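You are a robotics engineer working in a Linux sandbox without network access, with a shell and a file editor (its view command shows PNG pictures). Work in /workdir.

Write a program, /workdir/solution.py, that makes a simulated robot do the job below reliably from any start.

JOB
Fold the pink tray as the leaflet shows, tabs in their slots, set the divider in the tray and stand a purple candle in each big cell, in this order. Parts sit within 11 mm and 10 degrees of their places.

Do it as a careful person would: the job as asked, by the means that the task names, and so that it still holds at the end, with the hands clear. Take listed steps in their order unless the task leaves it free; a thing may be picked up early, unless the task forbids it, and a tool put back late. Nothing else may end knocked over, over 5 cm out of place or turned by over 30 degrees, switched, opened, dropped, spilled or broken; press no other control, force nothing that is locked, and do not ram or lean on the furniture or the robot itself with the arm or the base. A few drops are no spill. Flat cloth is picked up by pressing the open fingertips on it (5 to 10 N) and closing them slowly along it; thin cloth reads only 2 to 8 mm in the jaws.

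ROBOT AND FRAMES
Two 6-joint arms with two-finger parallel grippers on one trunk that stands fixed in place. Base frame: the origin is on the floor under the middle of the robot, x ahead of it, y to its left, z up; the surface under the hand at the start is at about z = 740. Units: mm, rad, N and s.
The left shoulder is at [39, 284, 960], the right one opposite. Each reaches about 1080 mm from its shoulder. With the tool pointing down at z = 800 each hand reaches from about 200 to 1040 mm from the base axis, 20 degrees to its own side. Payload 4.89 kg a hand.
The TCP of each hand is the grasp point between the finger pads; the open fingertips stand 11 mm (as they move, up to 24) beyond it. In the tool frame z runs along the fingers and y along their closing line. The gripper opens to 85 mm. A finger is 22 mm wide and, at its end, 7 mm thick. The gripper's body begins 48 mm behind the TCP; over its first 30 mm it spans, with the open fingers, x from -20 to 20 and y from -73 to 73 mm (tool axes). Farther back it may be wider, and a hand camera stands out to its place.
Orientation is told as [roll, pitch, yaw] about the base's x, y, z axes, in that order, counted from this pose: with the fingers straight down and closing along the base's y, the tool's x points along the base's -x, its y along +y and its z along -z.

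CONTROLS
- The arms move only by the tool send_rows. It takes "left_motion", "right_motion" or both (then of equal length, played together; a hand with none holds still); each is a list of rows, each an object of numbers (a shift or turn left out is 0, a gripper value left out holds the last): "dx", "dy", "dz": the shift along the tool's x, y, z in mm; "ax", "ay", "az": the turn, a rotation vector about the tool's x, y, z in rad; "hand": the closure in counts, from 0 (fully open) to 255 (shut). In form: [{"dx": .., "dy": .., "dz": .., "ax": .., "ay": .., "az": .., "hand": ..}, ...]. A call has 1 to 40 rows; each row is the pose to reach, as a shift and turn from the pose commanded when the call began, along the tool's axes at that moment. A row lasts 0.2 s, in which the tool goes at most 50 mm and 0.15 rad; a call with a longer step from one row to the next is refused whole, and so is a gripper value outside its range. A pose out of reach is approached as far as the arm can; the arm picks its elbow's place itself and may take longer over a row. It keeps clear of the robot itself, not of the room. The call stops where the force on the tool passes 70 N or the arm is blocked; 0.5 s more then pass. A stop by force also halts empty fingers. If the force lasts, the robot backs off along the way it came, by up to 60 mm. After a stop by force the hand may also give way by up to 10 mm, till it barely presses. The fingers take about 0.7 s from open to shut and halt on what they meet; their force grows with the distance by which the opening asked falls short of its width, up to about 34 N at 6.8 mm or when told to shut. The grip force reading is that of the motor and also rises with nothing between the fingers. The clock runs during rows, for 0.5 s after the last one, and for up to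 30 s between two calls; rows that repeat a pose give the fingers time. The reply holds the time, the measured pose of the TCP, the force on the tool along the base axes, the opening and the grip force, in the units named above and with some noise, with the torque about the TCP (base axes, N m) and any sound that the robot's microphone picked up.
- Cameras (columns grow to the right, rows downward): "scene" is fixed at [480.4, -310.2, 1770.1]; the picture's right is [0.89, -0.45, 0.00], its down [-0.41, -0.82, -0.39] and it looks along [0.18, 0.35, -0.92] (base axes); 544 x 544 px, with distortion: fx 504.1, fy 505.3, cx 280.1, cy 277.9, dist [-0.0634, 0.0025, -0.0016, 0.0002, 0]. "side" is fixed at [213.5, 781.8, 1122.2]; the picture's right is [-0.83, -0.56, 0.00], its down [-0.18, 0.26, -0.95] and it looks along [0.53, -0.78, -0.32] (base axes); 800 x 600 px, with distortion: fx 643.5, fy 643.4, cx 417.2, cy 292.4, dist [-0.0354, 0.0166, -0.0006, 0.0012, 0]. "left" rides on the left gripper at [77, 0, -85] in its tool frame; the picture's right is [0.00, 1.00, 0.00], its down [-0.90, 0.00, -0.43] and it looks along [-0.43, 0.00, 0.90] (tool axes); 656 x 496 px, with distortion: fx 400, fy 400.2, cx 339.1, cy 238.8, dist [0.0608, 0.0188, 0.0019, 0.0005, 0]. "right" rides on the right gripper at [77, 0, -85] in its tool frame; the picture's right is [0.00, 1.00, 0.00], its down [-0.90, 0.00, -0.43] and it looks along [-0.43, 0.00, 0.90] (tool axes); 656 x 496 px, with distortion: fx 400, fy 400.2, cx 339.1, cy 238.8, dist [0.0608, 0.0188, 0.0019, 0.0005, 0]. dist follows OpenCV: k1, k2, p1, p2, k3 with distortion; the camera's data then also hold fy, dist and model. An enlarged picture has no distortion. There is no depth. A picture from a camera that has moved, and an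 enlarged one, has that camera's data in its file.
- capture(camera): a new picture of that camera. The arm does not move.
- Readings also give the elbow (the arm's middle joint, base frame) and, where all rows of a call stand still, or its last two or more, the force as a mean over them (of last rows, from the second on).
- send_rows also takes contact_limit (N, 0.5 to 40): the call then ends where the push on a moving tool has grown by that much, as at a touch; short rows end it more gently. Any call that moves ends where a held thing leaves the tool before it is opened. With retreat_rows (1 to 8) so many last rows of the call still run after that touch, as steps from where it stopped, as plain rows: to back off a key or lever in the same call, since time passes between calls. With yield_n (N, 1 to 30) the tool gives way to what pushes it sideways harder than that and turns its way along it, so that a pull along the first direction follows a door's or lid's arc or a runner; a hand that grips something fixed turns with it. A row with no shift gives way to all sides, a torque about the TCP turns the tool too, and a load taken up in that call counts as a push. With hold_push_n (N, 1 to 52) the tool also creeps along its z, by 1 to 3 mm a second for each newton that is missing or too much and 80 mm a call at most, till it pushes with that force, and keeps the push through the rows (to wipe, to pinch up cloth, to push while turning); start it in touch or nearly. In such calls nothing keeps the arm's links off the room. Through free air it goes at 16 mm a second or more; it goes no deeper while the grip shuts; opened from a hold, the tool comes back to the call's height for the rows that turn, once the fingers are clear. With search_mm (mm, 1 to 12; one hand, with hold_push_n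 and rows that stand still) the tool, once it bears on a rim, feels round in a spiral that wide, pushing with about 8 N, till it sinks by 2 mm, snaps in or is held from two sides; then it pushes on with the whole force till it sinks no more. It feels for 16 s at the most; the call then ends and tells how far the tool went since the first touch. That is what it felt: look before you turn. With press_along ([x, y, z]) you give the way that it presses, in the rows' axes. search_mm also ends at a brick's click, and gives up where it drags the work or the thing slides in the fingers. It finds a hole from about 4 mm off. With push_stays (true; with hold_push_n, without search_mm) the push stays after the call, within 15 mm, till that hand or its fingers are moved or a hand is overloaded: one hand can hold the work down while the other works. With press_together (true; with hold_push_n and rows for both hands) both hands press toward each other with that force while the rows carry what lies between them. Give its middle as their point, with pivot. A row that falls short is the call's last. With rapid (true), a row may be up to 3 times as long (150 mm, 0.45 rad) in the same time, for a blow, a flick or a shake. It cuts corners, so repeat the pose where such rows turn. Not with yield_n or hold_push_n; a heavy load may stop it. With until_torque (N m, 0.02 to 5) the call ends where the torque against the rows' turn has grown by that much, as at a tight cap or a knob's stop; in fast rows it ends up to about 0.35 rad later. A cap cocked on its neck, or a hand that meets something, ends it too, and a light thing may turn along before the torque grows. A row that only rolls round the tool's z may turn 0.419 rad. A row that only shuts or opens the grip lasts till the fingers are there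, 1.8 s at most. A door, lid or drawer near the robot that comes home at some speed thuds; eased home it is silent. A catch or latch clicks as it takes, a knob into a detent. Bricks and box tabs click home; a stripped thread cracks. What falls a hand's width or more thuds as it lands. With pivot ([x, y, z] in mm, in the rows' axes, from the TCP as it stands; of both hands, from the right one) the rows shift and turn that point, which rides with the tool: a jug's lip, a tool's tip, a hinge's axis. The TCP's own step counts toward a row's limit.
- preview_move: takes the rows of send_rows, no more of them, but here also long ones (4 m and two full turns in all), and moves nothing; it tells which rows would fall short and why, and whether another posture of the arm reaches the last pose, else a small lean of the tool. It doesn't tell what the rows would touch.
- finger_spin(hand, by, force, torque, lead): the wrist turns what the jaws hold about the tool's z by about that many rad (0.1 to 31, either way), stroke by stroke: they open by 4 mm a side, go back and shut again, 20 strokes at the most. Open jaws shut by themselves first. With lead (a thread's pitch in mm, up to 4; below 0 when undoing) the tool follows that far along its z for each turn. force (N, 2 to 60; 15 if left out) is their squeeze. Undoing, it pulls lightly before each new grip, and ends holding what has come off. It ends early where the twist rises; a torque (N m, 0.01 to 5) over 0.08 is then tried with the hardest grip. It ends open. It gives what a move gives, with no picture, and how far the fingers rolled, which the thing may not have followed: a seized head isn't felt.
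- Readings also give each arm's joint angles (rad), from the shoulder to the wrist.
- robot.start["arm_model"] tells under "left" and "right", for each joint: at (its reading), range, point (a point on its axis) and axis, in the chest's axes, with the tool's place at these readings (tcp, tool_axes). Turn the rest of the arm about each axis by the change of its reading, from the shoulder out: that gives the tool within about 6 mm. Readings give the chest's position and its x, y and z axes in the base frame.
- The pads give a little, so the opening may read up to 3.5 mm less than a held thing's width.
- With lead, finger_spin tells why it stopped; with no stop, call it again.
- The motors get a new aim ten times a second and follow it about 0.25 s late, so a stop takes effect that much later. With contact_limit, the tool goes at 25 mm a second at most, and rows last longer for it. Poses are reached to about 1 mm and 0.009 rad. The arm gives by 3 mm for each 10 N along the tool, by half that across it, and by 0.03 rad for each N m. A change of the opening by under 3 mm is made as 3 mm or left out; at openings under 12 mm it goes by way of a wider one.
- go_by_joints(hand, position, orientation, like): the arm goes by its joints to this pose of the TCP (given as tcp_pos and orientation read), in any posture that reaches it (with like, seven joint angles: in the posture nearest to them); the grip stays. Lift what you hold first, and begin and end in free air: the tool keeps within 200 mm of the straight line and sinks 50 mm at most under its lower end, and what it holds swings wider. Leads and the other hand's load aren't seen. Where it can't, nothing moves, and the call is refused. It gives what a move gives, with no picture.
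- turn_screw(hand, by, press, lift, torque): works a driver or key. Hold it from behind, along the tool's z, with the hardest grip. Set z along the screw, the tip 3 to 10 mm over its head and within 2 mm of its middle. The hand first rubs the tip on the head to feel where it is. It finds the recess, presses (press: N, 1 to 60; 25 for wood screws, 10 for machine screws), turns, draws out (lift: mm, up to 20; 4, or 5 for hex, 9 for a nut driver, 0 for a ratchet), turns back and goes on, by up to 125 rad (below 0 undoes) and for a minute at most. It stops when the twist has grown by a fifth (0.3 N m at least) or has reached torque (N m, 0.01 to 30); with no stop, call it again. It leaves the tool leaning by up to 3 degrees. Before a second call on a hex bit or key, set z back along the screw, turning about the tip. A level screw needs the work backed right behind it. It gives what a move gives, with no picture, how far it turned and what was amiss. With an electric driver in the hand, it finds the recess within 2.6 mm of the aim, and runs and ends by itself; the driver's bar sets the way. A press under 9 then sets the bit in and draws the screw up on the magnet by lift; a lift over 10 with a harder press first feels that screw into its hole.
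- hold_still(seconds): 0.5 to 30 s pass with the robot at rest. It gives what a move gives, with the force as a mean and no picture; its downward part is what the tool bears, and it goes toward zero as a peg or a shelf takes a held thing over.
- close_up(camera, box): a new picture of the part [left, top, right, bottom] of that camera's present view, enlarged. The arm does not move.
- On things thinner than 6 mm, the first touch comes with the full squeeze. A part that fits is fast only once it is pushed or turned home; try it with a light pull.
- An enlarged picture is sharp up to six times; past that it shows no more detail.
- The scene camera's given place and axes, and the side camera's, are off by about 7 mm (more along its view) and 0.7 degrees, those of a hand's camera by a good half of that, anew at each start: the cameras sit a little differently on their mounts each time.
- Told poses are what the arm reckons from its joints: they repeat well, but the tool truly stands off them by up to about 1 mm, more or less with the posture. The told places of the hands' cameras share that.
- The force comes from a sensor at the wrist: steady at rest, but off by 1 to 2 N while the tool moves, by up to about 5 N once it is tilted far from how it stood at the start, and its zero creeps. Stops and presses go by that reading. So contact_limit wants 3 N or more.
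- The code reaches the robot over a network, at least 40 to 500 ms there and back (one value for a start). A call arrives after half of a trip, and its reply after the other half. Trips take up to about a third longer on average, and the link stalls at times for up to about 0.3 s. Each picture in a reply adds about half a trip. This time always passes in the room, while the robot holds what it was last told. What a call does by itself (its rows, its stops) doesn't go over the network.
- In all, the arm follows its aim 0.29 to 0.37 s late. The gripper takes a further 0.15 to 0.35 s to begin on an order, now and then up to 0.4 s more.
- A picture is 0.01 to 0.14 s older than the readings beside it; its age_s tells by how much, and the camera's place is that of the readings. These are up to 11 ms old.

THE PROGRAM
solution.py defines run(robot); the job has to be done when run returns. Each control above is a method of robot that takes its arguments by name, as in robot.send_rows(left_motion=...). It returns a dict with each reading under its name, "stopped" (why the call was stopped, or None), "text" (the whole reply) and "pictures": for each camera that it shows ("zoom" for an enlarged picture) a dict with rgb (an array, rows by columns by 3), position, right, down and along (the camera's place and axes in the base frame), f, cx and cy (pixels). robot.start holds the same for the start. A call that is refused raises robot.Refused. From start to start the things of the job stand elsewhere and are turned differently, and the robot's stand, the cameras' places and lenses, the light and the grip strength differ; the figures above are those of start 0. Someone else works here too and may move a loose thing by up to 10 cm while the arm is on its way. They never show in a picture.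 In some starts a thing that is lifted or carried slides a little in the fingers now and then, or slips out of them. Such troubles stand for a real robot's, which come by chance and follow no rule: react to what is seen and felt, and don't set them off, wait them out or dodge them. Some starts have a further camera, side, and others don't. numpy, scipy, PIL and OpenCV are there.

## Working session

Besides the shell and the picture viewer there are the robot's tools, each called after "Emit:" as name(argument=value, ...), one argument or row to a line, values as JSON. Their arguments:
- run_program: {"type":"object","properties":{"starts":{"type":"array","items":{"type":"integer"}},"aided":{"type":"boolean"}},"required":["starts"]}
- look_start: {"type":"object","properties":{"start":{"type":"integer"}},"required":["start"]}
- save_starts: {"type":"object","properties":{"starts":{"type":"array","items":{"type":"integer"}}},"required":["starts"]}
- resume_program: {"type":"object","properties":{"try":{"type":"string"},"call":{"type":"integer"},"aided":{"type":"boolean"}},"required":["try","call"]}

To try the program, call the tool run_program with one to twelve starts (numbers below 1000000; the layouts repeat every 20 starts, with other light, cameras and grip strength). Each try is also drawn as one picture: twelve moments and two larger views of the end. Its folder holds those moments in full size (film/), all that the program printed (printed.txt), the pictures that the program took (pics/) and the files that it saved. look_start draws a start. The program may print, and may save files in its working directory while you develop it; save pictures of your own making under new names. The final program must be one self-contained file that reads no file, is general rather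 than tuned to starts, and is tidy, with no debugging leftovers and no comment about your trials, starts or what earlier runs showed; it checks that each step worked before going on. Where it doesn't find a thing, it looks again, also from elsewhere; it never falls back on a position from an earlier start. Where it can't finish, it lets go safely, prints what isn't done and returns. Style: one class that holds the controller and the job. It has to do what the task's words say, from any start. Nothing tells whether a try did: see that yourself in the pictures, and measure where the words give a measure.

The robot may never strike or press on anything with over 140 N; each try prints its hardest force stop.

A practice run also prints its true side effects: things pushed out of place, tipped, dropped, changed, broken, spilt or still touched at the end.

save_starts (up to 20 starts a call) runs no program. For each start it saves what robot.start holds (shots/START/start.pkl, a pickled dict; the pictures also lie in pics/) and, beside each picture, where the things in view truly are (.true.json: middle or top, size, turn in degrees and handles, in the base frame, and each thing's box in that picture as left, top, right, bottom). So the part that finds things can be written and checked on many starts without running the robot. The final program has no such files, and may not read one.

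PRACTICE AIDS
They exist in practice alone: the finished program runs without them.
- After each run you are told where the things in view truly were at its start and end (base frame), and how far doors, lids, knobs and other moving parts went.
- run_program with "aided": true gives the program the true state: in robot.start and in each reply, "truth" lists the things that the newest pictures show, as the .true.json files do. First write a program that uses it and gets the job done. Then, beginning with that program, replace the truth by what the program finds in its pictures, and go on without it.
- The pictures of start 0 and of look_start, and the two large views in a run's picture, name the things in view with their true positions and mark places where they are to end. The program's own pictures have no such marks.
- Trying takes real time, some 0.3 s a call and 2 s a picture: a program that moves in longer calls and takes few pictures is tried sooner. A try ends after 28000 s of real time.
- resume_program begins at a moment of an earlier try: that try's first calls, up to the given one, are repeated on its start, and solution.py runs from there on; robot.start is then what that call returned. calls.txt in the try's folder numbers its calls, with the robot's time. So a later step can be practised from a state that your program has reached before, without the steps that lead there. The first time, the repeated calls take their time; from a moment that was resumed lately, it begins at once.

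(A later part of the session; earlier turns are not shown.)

View /tmp/sheet.png

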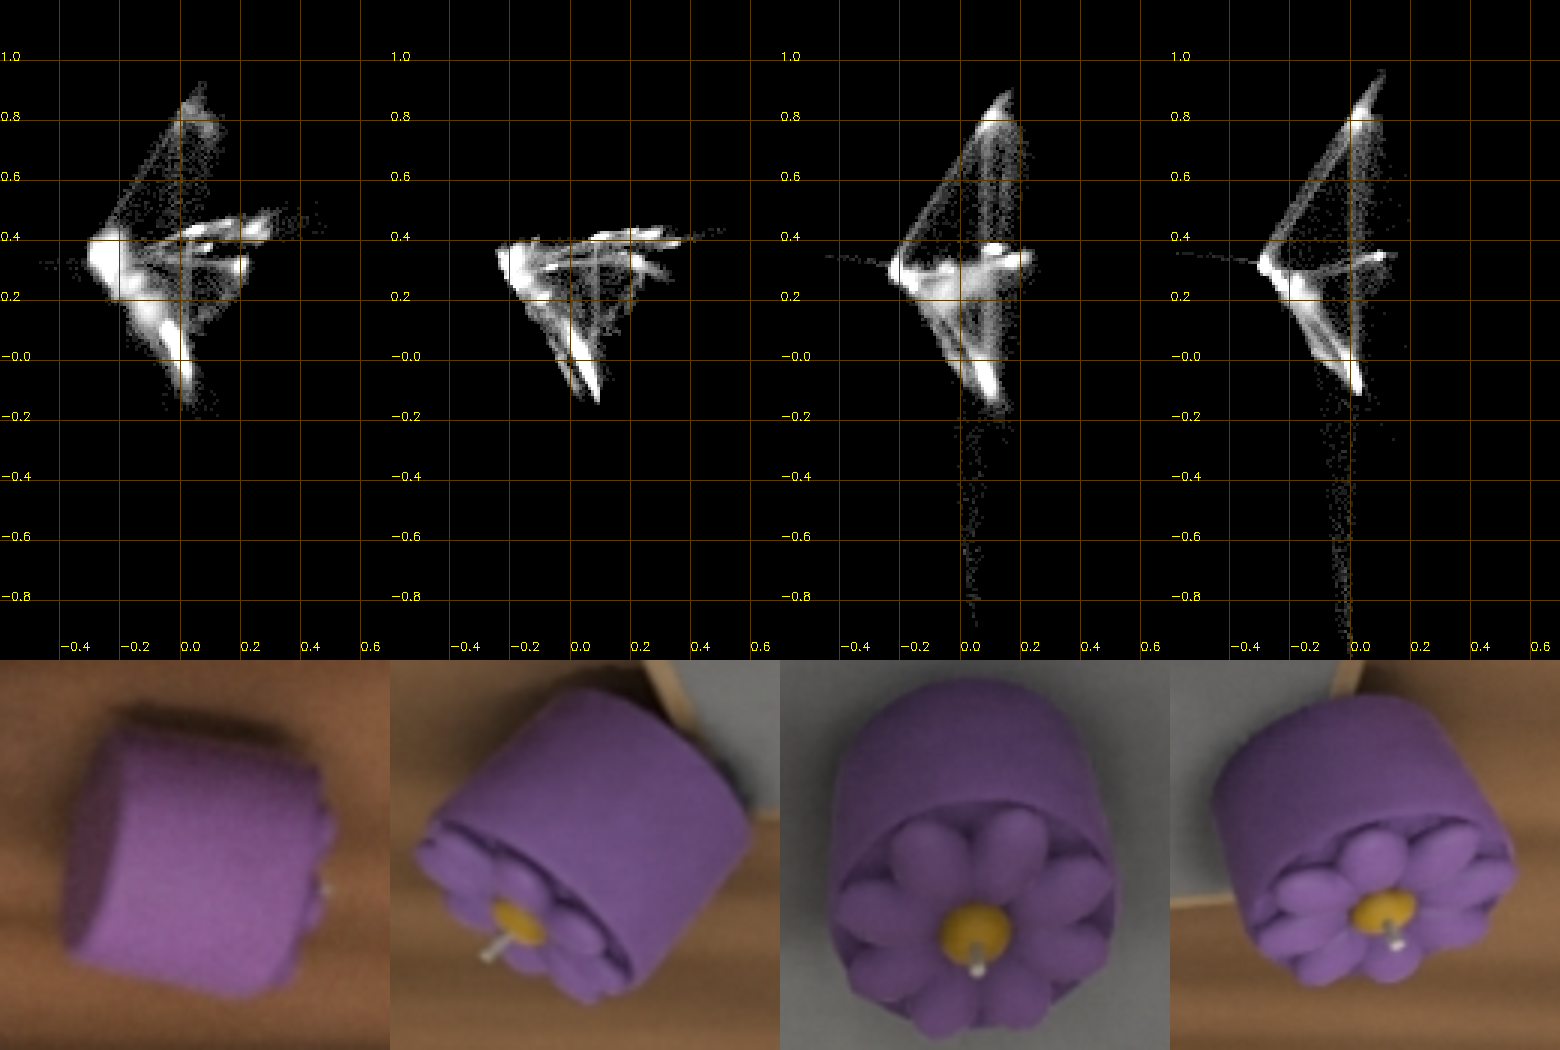

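```bash
cd /workdir; ls; ls src dev; wc -l src/*; cat src/00_head.py src/10_geom.py src/15_move.py
```

```text
__pycache__
dev
pics
runs
shots
solution.py
src
start0
dev:
dbg.py
e1.py
e10.py
e11.py
e2.py
e3.py
e4.py
e5.py
e6.py
e7.py
e8.py
e9.py
fold1.py
fold2.py
lib.py
mk.sh
off.py
rv.py
sheet.py
traypose.npy
vis.py

src:
00_head.py
10_geom.py
15_move.py
20_see.py
30_prepare.py
40_fold.py
90_run.py
   80 src/00_head.py
   63 src/10_geom.py
  130 src/15_move.py
  232 src/20_see.py
  132 src/30_prepare.py
  175 src/40_fold.py
   12 src/90_run.py
  824 total
"""Folds the pink tray, sets the divider in it and stands a purple candle in each big cell.

Lengths are in mm, angles in rad, forces in N. The tray's own frame has u along its length,
v across it and z up from the table. The far end is +u, the left wall +v.
"""
import itertools
import re

import cv2
import numpy as np
from scipy import ndimage
from scipy.optimize import least_squares
from scipy.spatial.transform import Rotation

DEG = np.pi / 180
UP = np.array([0.0, 0.0, 1.0])
TABLE = 740.0

# The robot.
SIDE = {'left': 1, 'right': -1}
HAND = {1: 'left', -1: 'right'}
TOOL_DOWN = np.diag([-1.0, 1.0, -1.0])
CAMERA_ON_TOOL = np.array([77.0, 0.0, -85.0])
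CAMERA_PITCH = 25.5 * DEG
WRIST_BEHIND_TCP = 242.0
WRIST_OFFSET = 133.0
OPEN = 85.2
OPENINGS = [0.0, 21.2, 42.3, 64.4, 75.0, OPEN]
COUNTS = [255, 192, 128, 64, 31, 0]
TIP_BEYOND_TCP = [24.0, 24.3, 22.2, 18.1, 15.0, 11.1]
FINGER_HALF_WIDTH = 11.0
FINGER_THICKNESS = 7.0

# The card: hinge lines, panel lengths and the outline of an ear (along it, up the wall).
WALL_HINGE, WALL_HEIGHT = 56.0, 46.6
EAR_HINGE = 83.3
EAR = [(0, 1.5), (51.6, 1.5), (51.6, 29), (27.7, 42.5), (0, 44.5)]
END_HINGE, END_HEIGHT, END_TOP, END_INNER = 86.0, 46.7, 5.0, 44.6
# Where each fold's angle stands in the card's state [x, y, yaw, angles ...].
WALL_AT = {1: 3, -1: 4}
EAR_AT = {(1, 1): 5, (1, -1): 6, (-1, 1): 7, (-1, -1): 8}
END_AT = {1: 9, -1: 10}
ROLL_AT = {1: 11, -1: 12}

# The way (u of the leading finger's back, z, opening) that rolls an end wall up and over, and
# the way that then turns its inner wall down between the closing fingers.
ROLL_OVER = [(176, 10, 0), (165, 20, 0), (152, 28, 0), (135, 36, 0), (120, 45, 0), (100, 55, 0), (86, 62, 0),
             (70, 64, 0), (70, 64, 25), (70, 64, 50), (60, 56, 50), (54, 48, 50), (50, 38, 50)]
TURN_DOWN = [(50, 36, 38), (51, 32, 30), (55, 27, 26), (60, 24, 21), (64.5, 21, 16.5), (68.5, 19, 12.5), (72.3, 18, 8.5)]
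# Places (u, v) beside the flat card that fingers and cameras need while they fold it.
ELBOW_ROOM = [(u, v) for u, v in ((0, 150), (25, 140), (140, 110), (205, 25)) for u in (u, -u) for v in (v, -v)] + [(235, 0)]

# The divider and the candles.
DIVIDER_HALF = np.array([78.0, 53.0, 9.0])
STRIP_AT, STRIP_HALF = 26.2, 1.5
CANDLE_RADIUS, CANDLE_HALF = 20.0, 20.0
BOARD_HEIGHT = 13.0

# The map of the table, and the wood's colour as (ln R/G, ln B/G).
CELL = 2.0
MAP_X, MAP_Y = np.arange(300, 1040, CELL), np.arange(-620, 760, CELL)
WOOD = np.array([0.30, -0.35])


class TrayJob:
    """The controller of both arms, their cameras and the steps of the job."""

    def __init__(self, robot):
        self.robot = robot
        self.state = robot.start
        self.aim = {hand: self.pose(hand) for hand in SIDE}
        self.mount = {camera: np.zeros(6) for camera in ('left', 'right', 'scene')}
        self.base = {hand: np.add(self.state['chest position'], self.state['arm_model'][hand]['point'][0]) for hand in SIDE}
        self.clicks = 0
        self.carrying = False
        self.card = np.zeros(13)
        self.divider = None
        self.room = None
        self.table_edge = None

    # ------------------------------------------------------------------ geometry

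    @staticmethod
    def turn(vector):
        return Rotation.from_rotvec(vector).as_matrix()

    @staticmethod
    def toward(heading):
        return np.array([np.cos(heading), np.sin(heading), 0.0])

    @staticmethod
    def wrap(angle, period=2 * np.pi):
        return (angle + period / 2) % period - period / 2

    @staticmethod
    def tip_length(opening):
        return np.interp(opening, OPENINGS, TIP_BEYOND_TCP)

    def gripper_boxes(self, opening):
        """Corners of boxes, in the tool frame, that enclose the fingers and their links."""
        tip, gap = self.tip_length(opening), opening / 2
        boxes = []
        for side in (1, -1):
            boxes.append([(x, side * y, z) for x in (-12, 12) for y in (gap - 1, gap + 9) for z in (tip - 40, tip + 1)])
            boxes.append([(x, side * y, z) for x in (-19, 19) for y, z in (
                (gap - 1, tip - 34), (gap + 14, tip - 30), (min(gap + 42, 73), -45), (0, -48))])
        return np.array(boxes, float)

    def card_faces(self, card):
        """The panels of the card in the given state."""
        faces = [[(u, v, 1) for u, v in ((-END_HINGE, -WALL_HINGE), (END_HINGE, -WALL_HINGE),
                                         (END_HINGE, WALL_HINGE), (-END_HINGE, WALL_HINGE))]]
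        for side in (1, -1):
            c, s = np.cos(card[WALL_AT[side]]), np.sin(card[WALL_AT[side]])
            panels = [[(-EAR_HINGE, 0, 0), (EAR_HINGE, 0, 0), (EAR_HINGE, WALL_HEIGHT, 0), (-EAR_HINGE, WALL_HEIGHT, 0)]]
            for end in (1, -1):
                fold = card[EAR_AT[side, end]]
                panels.append([(end * (EAR_HINGE + a * np.cos(fold)), up, a * np.sin(fold)) for a, up in EAR])
            faces += [[(u, side * (WALL_HINGE + up * c - inward * s), 1 + up * s + inward * c) for u, up, inward in panel]
                      for panel in panels]
        for end in (1, -1):
            u, z, angle = END_HINGE, 1.0, card[END_AT[end]]
            for length, near, far in ((END_HEIGHT, 56, 56), (END_TOP, 55, 54), (END_INNER, 53.5, 50.5)):
                u2, z2 = u + length * np.cos(angle), z + length * np.sin(angle)
                faces.append([(end * u, -near, z), (end * u, near, z), (end * u2, far, z2), (end * u2, -far, z2)])
                u, z, angle = u2, z2, angle + card[ROLL_AT[end]]
        axes, origin = self.turn(card[2] * UP), np.array([card[0], card[1], TABLE])
        return [origin + np.array(face) @ axes.T for face in faces]

    def divider_axes(self, divider):
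        return self.turn([divider[4], divider[5], 0]) @ self.turn(divider[3] * UP)

    def divider_faces(self, divider):
        """The eight sides, then the four top edges, of a divider at [x, y, z, yaw, tilt x, tilt y]."""
        sides, tops = [], []
        for way, at in itertools.product((0, 1), (STRIP_AT, -STRIP_AT)):
            half, top, order = DIVIDER_HALF[way], DIVIDER_HALF[2], [way, 1 - way, 2]
            for b in (at - STRIP_HALF, at + STRIP_HALF):
                sides.append(np.array([(-half, b, -top), (half, b, -top), (half, b, top), (-half, b, top)])[:, order])
            tops.append(np.array([(a * half, at + b * STRIP_HALF, top)
                                  for a, b in ((-1, -1), (1, -1), (1, 1), (-1, 1))])[:, order])
        return divider[:3] + np.array(sides + tops) @ self.divider_axes(divider).T

    # ------------------------------------------------------------------ motion
    # A waypoint is (TCP position, tool axes, opening or None, mm per row on the way there).

    def pose(self, hand):
        axes = Rotation.from_euler('xyz', self.state[hand + '_orientation']).as_matrix() @ TOOL_DOWN
        return np.array(self.state[hand + '_tcp_pos'], float), axes

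    def opening(self, hand):
        return self.state[hand + '_grip_width']

    def force(self, hand):
        return np.array(self.state[hand + '_contact_force'], float)

    def attitude(self, heading, lean=0.0):
        """Tool axes with the camera on the side `heading` and the wrist leaning toward that side."""
        return self.turn(lean * np.cross(UP, self.toward(heading))) @ self.turn((heading + np.pi) * UP) @ TOOL_DOWN

    def bearing(self, hand, position):
        arm = position - self.base[hand]
        return np.arctan2(arm[1], arm[0])

    def lean_and_heading(self, hand, position, axes):
        """A pose's lean as a rotation vector, and its heading counted from the wrist's dead zone."""
        lean = np.cross(UP, -axes[:, 2])
        lean *= np.arccos(min(1.0, -axes[2, 2])) / max(np.linalg.norm(lean), 1e-9)
        camera_side = self.turn(-lean) @ axes[:, 0]
        wrist = position - WRIST_BEHIND_TCP * axes[:, 2]
        radius = max(np.linalg.norm((wrist - self.base[hand])[:2]), WRIST_OFFSET)
        dead = self.bearing(hand, wrist) + SIDE[hand] * np.arcsin(WRIST_OFFSET / radius)
        return lean, dead + (np.arctan2(camera_side[1], camera_side[0]) - dead) % (2 * np.pi)

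    def interpolate(self, hand, waypoints, stride=1):
        """One (position, axes, opening) for each row on the way through the waypoints."""
        position, axes = self.aim[hand]
        poses = []
        for target, target_axes, opening, pace in waypoints:
            lean, heading = self.lean_and_heading(hand, position, axes)
            target_lean, target_heading = self.lean_and_heading(hand, target, target_axes)
            roll = target_heading - heading
            if abs(self.wrap(roll)) < 10 * DEG:
                roll = self.wrap(roll)
            count = int(max(np.linalg.norm(target - position) / pace,
                            (abs(roll) + np.linalg.norm(target_lean - lean)) / 0.14) / stride) + 1
            for t in np.arange(1, count + 1) / count:
                poses.append((position + t * (target - position),
                              self.turn(lean + t * (target_lean - lean)) @ self.attitude(heading + t * roll), opening))
            position, axes = target, target_axes
        return poses

    def rows(self, hand, poses):
        origin, frame = self.aim[hand]
        rows = []
        for position, axes, opening in poses:
            values = np.r_[(position - origin) @ frame, Rotation.from_matrix(frame.T @ axes).as_rotvec()]
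            rows.append(dict(zip(('dx', 'dy', 'dz', 'ax', 'ay', 'az'), map(float, values))))
            if opening is not None:
                rows[-1]['hand'] = float(np.interp(opening, OPENINGS, COUNTS))
        return rows

    def move(self, paths, **options):
        """Takes each hand through its waypoints. Returns why the robot ended early, or None."""
        poses = {hand: self.interpolate(hand, waypoints) for hand, waypoints in paths.items()}
        length, done = max(map(len, poses.values())), 0
        while done < length:
            part = {hand: [path[min(k, len(path) - 1)] for k in range(done, min(done + 40, length))]
                    for hand, path in poses.items()}
            self.state = self.robot.send_rows(**{hand + '_motion': self.rows(hand, part[hand]) for hand in part}, **options)
            self.clicks += self.state['text'].count('click')
            reason = self.state['stopped'] or ('a pose was out of reach' if 'out of reach' in self.state['text'] else None)
            if not reason:
                self.aim.update({hand: part[hand][-1][:2] for hand in part})
                done += 40
                continue
            meant, self.aim = self.aim, {hand: self.pose(hand) for hand in SIDE}
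            row = re.search(r'row (\d+).*left the tool', reason)
            if self.carrying or options or not row:
                return reason
            # Card that springs off the fingers stops both arms; the rest of the way and the other's press go on.
            for hand in SIDE:
                later = poses.get(hand, [meant[hand] + (None,)])
                later = later[min(done + int(row[1]), len(later) - 1):]
                poses[hand] = self.interpolate(hand, [later[0] + (25,)]) + later[1:]
            length, done = max(map(len, poses.values())), 0
        return None

    def go(self, hand, *waypoints, rest=0):
        """Like move, for one hand, where ending early is a fault. Rests for some rows at the end."""
        self.go_both({hand: list(waypoints) + [waypoints[-1]] * rest})

    def go_both(self, paths):
        reason = self.move(paths)
        if reason:
            raise RuntimeError(reason)

    def can_reach(self, hand, *waypoints):
        poses = self.interpolate(hand, [(position, axes, None, 40) for position, axes, _, _ in waypoints], stride=5)
        return 'fall short' not in self.robot.preview_move(**{hand + '_motion': self.rows(hand, poses)})['text']

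    def rise(self, hand, height, opening=None, pace=25):
        """Takes the hand straight up till its fingertips are that high over the table."""
        position, axes = self.aim[hand]
        missing = TABLE + height - position[2] - self.tip_length(0) * axes[2, 2]
        if missing > 1:
            self.move({hand: [(position + missing * UP, axes, opening, pace)]})

    def viewpoint(self, target, heading, distance, slant=CAMERA_PITCH, opening=OPEN):
        """The waypoint from which the hand's camera looks at the target, that far from straight down."""
        axes = self.attitude(heading, slant - CAMERA_PITCH)
        eye = target + distance * (np.sin(slant) * self.toward(heading) + np.cos(slant) * UP)
        return eye - axes @ CAMERA_ON_TOOL, axes, opening, 45

    def look(self, hand, waypoint):
        self.go(hand, waypoint, rest=1)
        return self.capture(hand)

    def park(self, hand, busy_y):
        """Takes the hand out of the way of the other one, which will work at busy_y."""
        side = SIDE[hand]
        self.rise(hand, 120)
        y = side * max(side * busy_y + 380, 300)
        self.go(hand, (np.array([430, y, TABLE + 280]), self.attitude(np.pi), OPEN, 45))

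    def on_card(self, u, v, z=0.0):
        return np.r_[self.card[:2], TABLE] + self.turn(self.card[2] * UP) @ [u, v, z]

    def tip_at(self, u, v, z, heading, opening=0.0, lean=0.0, pace=40):
        """The waypoint that has the point between the fingertips at (u, v, z) of the tray."""
        axes = self.attitude(self.card[2] + heading, lean)
        return self.on_card(u, v, z) - self.tip_length(opening) * axes[:, 2], axes, opening, pace
```

```bash
cd /workdir; cat src/20_see.py
```

```text
    # ------------------------------------------------------------------ pictures

    def capture(self, camera):
        return self.prepare(camera, self.robot.capture(camera=camera)['pictures'][camera])

    def prepare(self, camera, picture):
        """A picture with its colour classes; the hand's own fingers are left out."""
        view = {key: picture[key] for key in ('f', 'fy', 'cx', 'cy', 'dist')}
        view.update(camera=camera, position=np.array(picture['position'], float),
                    axes=np.array([picture['right'], picture['down'], picture['along']], float).T)
        rgb = cv2.GaussianBlur(picture['rgb'].astype(np.float32), (0, 0), 0.8) + 2
        tint = np.log(rgb[..., [0, 2]] / rgb[..., [1]]) - WOOD.astype(np.float32)
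        hidden = np.uint8(rgb.max(axis=2) < 30)
        if camera in SIDE:
            position, axes = self.pose(camera)
            for box in self.gripper_boxes(self.opening(camera)):
                cv2.fillConvexPoly(hidden, cv2.convexHull(np.int32(self.project(view, position + box @ axes.T))), 1)
        seen = cv2.dilate(hidden, np.ones((7, 7))) == 0
        woody = seen & (np.abs(tint).max(axis=2) < 0.17)
        if woody.mean() > 0.05:
            tint -= np.median(tint[woody], axis=0)
        red, blue = tint[..., 0], tint[..., 1]
        view['wood'] = seen & (np.abs(red) < 0.16) & (np.abs(blue) < 0.2)
        view['pink'] = seen & (np.abs(red - 0.06) < 0.17) & (np.abs(blue - 0.4) < 0.17)
        view['yellow'] = seen & (blue < -0.3) & (red < 0.15)
        view['not wood'] = np.where(seen, np.clip((blue - 0.04) / 0.3, 0, 1), np.nan).astype(np.float32)
        view['purple'] = np.where(seen, np.clip((blue - 0.48) / 0.22, 0, 1) * (red > -0.2), np.nan).astype(np.float32)
        return view

    def eye(self, view, mount=None):
        """The camera's place and axes, corrected for how it sits on its mount."""
        mount = self.mount[view['camera']] if mount is None else mount
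        return view['position'] + view['axes'] @ mount[:3], view['axes'] @ self.turn(mount[3:])

    def project(self, view, points, mount=None):
        position, axes = self.eye(view, mount)
        local = (points - position) @ axes
        depth = np.maximum(local[..., 2], 1.0)
        x, y = np.clip(local[..., 0] / depth, -1.4, 1.4), np.clip(local[..., 1] / depth, -1.4, 1.4)
        k1, k2, p1, p2, k3 = view['dist']
        r2 = x * x + y * y
        gain = 1 + r2 * (k1 + r2 * (k2 + r2 * k3))
        return np.stack([view['cx'] + view['f'] * (x * gain + 2 * p1 * x * y + p2 * (r2 + 2 * x * x)),
                         view['cy'] + view['fy'] * (y * gain + 2 * p2 * x * y + p1 * (r2 + 2 * y * y))], axis=-1)

    @staticmethod
    def sample(image, pixels):
        """The image at the given pixels, NaN outside it."""
        values = ndimage.map_coordinates(np.asarray(image, np.float32), [pixels[..., 1].ravel(), pixels[..., 0].ravel()],
                                         order=1, cval=np.nan)
        return values.reshape(pixels.shape[:-1])

    def from_above(self, view, image, height):
        """The image laid onto the map, at a height over the table."""
        x, y = np.meshgrid(MAP_X, MAP_Y, indexing='ij')
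        return self.sample(image, self.project(view, np.dstack([x, y, np.full_like(x, TABLE + height)])))

    def paint(self, view, faces, cover=()):
        """The pixels that the faces fill, less those of the covering faces."""
        mask = np.zeros(view['wood'].shape, np.uint8)
        for value, group in ((255, faces), (0, cover)):
            for face in group:
                cv2.fillPoly(mask, [np.int32(np.round(16 * self.project(view, face)))], value, shift=4)
        return mask.astype(np.float32) / 255

    def step_along(self, image, pixels, normals, reach):
        """How far along each normal the image steps from high to low: NaN where it doesn't, inf where hidden."""
        offsets = np.arange(-reach - 3, reach + 3.1, 0.5)
        profile = self.sample(image, pixels[:, None] + offsets[None, :, None] * normals[:, None])
        windows = np.lib.stride_tricks.sliding_window_view(profile, 13, axis=1)
        kernel = np.array([1, 2, 3, 4, 4, 3, 0, -3, -4, -4, -3, -2, -1]) / 17
        step, offsets = windows @ kernel, offsets[6:-6]
        hidden = np.isnan(step[:, len(offsets) // 2])
        step = np.nan_to_num(step)
        best = np.clip(np.argmax(step * (1 - 0.3 * np.abs(offsets) / (reach + 6)), axis=1), 1, len(offsets) - 2)
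        before, peak, after = (step[np.arange(len(step)), best + k] for k in (-1, 0, 1))
        found = offsets[best] + np.clip(0.25 * (before - after) / np.minimum(before - 2 * peak + after, -1e-6), -1, 1)
        return np.where(peak > 0.3, found, np.where(hidden, np.inf, np.nan))

    def fit(self, views, shape, image, start, spread, reaches=(14, 7, 3, 3), covering=0, calibrate=False):
        """Fits a shape's outline to the edges in the pictures.

        shape(values) gives its faces, of which the last `covering` only hide the others. Values with
        a spread are free; with `calibrate`, the last six are the camera's mount. Returns the values
        and the share of the outline that lies on an edge.
        """
        start, spread = np.array(start, float), np.array(spread, float)
        values, free, share = start.copy(), spread > 0, 0.0
        faces = shape(start)
        drawn = len(faces) - covering
        first, blend = 0, []
        for face in faces[:drawn]:
            for i in range(len(face)):
                j = (i + 1) % len(face)
                count = int(np.linalg.norm(face[j] - face[i]) / 4) + 1
                blend += [(first + i, first + j, (k + 0.5) / count) for k in range(count)]
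            first += len(face)
        a, b, t = (np.array(column) for column in zip(*blend))

        def outline(values):
            corners = np.concatenate(shape(values))
            return corners[a] + (corners[b] - corners[a]) * t[:, None]

        def misfit(steps):
            trial = start.copy()
            trial[free] += steps * spread[free]
            points, mount = outline(trial), trial[-6:] if calibrate else None
            gaps = [((self.project(view, points[index], mount) - target) * normal).sum(axis=1)
                    for view, index, target, normal in matches]
            return np.concatenate(gaps + [steps])

        for reach in reaches:
            matches, visible = [], 0
            faces, points = shape(values), outline(values)
            for view in views:
                mask = cv2.GaussianBlur(self.paint(view, faces[:drawn], faces[drawn:]), (0, 0), 1.2)
                pixels = self.project(view, points)
                slope = np.stack([self.sample(mask, pixels - d) - self.sample(mask, pixels + d) for d in np.eye(2)], axis=1)
                strength = np.linalg.norm(slope, axis=1)
                index = np.flatnonzero((strength > 0.42) & (np.abs(self.sample(mask, pixels) - 0.55) < 0.3))
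                normal = slope[index] / strength[index, None]
                offset = self.step_along(view[image], pixels[index], normal, reach)
                found = np.isfinite(offset)
                visible += np.sum(~np.isinf(offset))
                matches.append((view, index[found], pixels[index[found]] + offset[found, None] * normal[found], normal[found]))
            if sum(len(match[1]) for match in matches) < 12:
                return values, 0.0
            result = least_squares(misfit, ((values - start)[free] / spread[free]), loss='cauchy',
                                   f_scale=max(0.7, reach / 4), max_nfev=12)
            values[free] = start[free] + result.x * spread[free]
            if calibrate:
                self.mount[views[0]['camera']] = values[-6:].copy()
            share = np.sum(np.abs(result.fun[:-free.sum()]) < 1.5) / visible
        return values, share

    def best_match(self, evidence, template, yaws):
        """Where on the map, and at which yaw, the template matches the evidence best."""
        best = (-np.inf, None)
        for yaw in yaws:
            score = cv2.filter2D(np.float32(evidence), -1, np.float32(template(yaw)), borderType=cv2.BORDER_CONSTANT)
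            i, j = np.unravel_index(np.argmax(score), score.shape)
            if score[i, j] > best[0]:
                best = (score[i, j], np.array([MAP_X[i], MAP_Y[j], yaw]))
        return best[1]

    @staticmethod
    def stencil(polygons, half):
        """Polygons about the origin, drawn on a square piece of the map."""
        image = np.zeros((2 * half + 1, 2 * half + 1), np.uint8)
        for polygon in polygons:
            cv2.fillPoly(image, [np.int32(np.round(16 * (polygon[:, 1::-1] / CELL + half)))], 1, shift=4)
        return image

    # ------------------------------------------------------------------ finding the things

    def search_card(self, views):
        """The card's rough place anywhere on the map, folded as far as it is known to be."""
        flat = not self.card[3:].any()
        views = views if flat else views[:1]
        evidence = sum(np.nan_to_num(self.from_above(view, 1.0 * view['pink'] - view['wood'], 1)) for view in views)
        eye = self.eye(views[0])[0]

        def template(yaw):
            faces = self.card_faces(np.r_[self.card[:2], yaw, self.card[3:]])
            shadows = [eye + (face - eye) * (eye[2] - TABLE - 1) / (eye[2] - face[:, 2:]) for face in faces]
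            inside = self.stencil([shadow[:, :2] - self.card[:2] for shadow in shadows], 115)
            return 2.0 * inside - cv2.dilate(inside, np.ones((15, 15)))

        yaws = np.arange(-90, 90, 5) * DEG if flat else self.card[2] + np.arange(-60, 61, 5) * DEG
        return self.best_match(np.clip(evidence, -1, 1), template, yaws)

    def search_divider(self, view):
        """The divider's rough place and yaw in one picture, from the thin lines that its strips make."""
        image = self.from_above(view, view['not wood'], BOARD_HEIGHT + 2 * DIVIDER_HALF[2])
        known = cv2.erode(np.uint8(np.isfinite(image)), np.ones((7, 7)))
        image = np.nan_to_num(image)
        tops = cv2.morphologyEx(image, cv2.MORPH_BLACKHAT, np.ones((5, 5)))
        sides = cv2.morphologyEx(image, cv2.MORPH_TOPHAT, np.ones((7, 7)))

        def template(yaw):
            lines = np.float32(self.stencil(self.divider_faces(np.array([0, 0, 0, yaw, 0, 0]))[8:], 55))
            return cv2.GaussianBlur(lines, (0, 0), 1.2) - cv2.GaussianBlur(lines, (0, 0), 6)

        return self.best_match(known * np.clip(tops + 0.5 * sides, 0, 0.5), template, np.arange(-90, 90, 3) * DEG)

    def find_divider(self, views):
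        """The divider's pose and how well it agrees with the pictures."""
        fits = []
        for view in views:
            x, y, yaw = self.search_divider(view)
            eye = self.eye(view)[0]
            seen = np.array([x, y, TABLE + BOARD_HEIGHT + 2 * DIVIDER_HALF[2]])
            for sunk in (0, BOARD_HEIGHT / 2, BOARD_HEIGHT):
                top = seen + (seen - eye) * sunk / (eye[2] - seen[2])
                fits.append(self.fit_divider(views, np.r_[top - DIVIDER_HALF[2] * UP, yaw, 0, 0]))
        return max(fits, key=lambda fit: fit[1])

    def fit_divider(self, views, guess, spread=(10, 10, 4, 0.1, 0.1, 0.1), reaches=(8, 5, 3, 3)):
        return self.fit(views, self.divider_faces, 'not wood', guess, spread, reaches, covering=4)

    def fit_card(self, views, reaches=(14, 7, 3, 3)):
        """Refines the card's pose and the angles of its bent folds. Returns how well it fits."""
        spread = np.r_[15, 15, 0.1, np.where(self.card[3:] == 0, 0, 4 * DEG)]
        self.card, share = self.fit(views, self.card_faces, 'not wood', self.card, spread, reaches)
        return share

    def find_card(self, views):
        self.card[:3] = self.search_card(views)
        return self.fit_card(views)

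    def track_card(self, views):
        """Follows the card from where it was last, and searches for it if it isn't there."""
        before = self.card.copy()
        share = self.fit_card(views)
        if share < 0.7:
            nearby, self.card = self.card, before
            other = self.find_card(views)
            if other > share:
                return other
            self.card = nearby
        return share

    def read_folds(self, views, joints, choices):
        """Sets the joints to those of the choices that explain the pictures best; the first wins a tie."""
        scores = []
        for angles in choices:
            self.card[joints] = np.array(angles) * DEG
            scores.append(sum(np.sum(self.paint(view, self.card_faces(self.card)) * (1.0 * view['pink'] - view['wood']))
                              for view in views))
        scores[0] += 150
        self.card[joints] = np.array(choices[np.argmax(scores)]) * DEG
```

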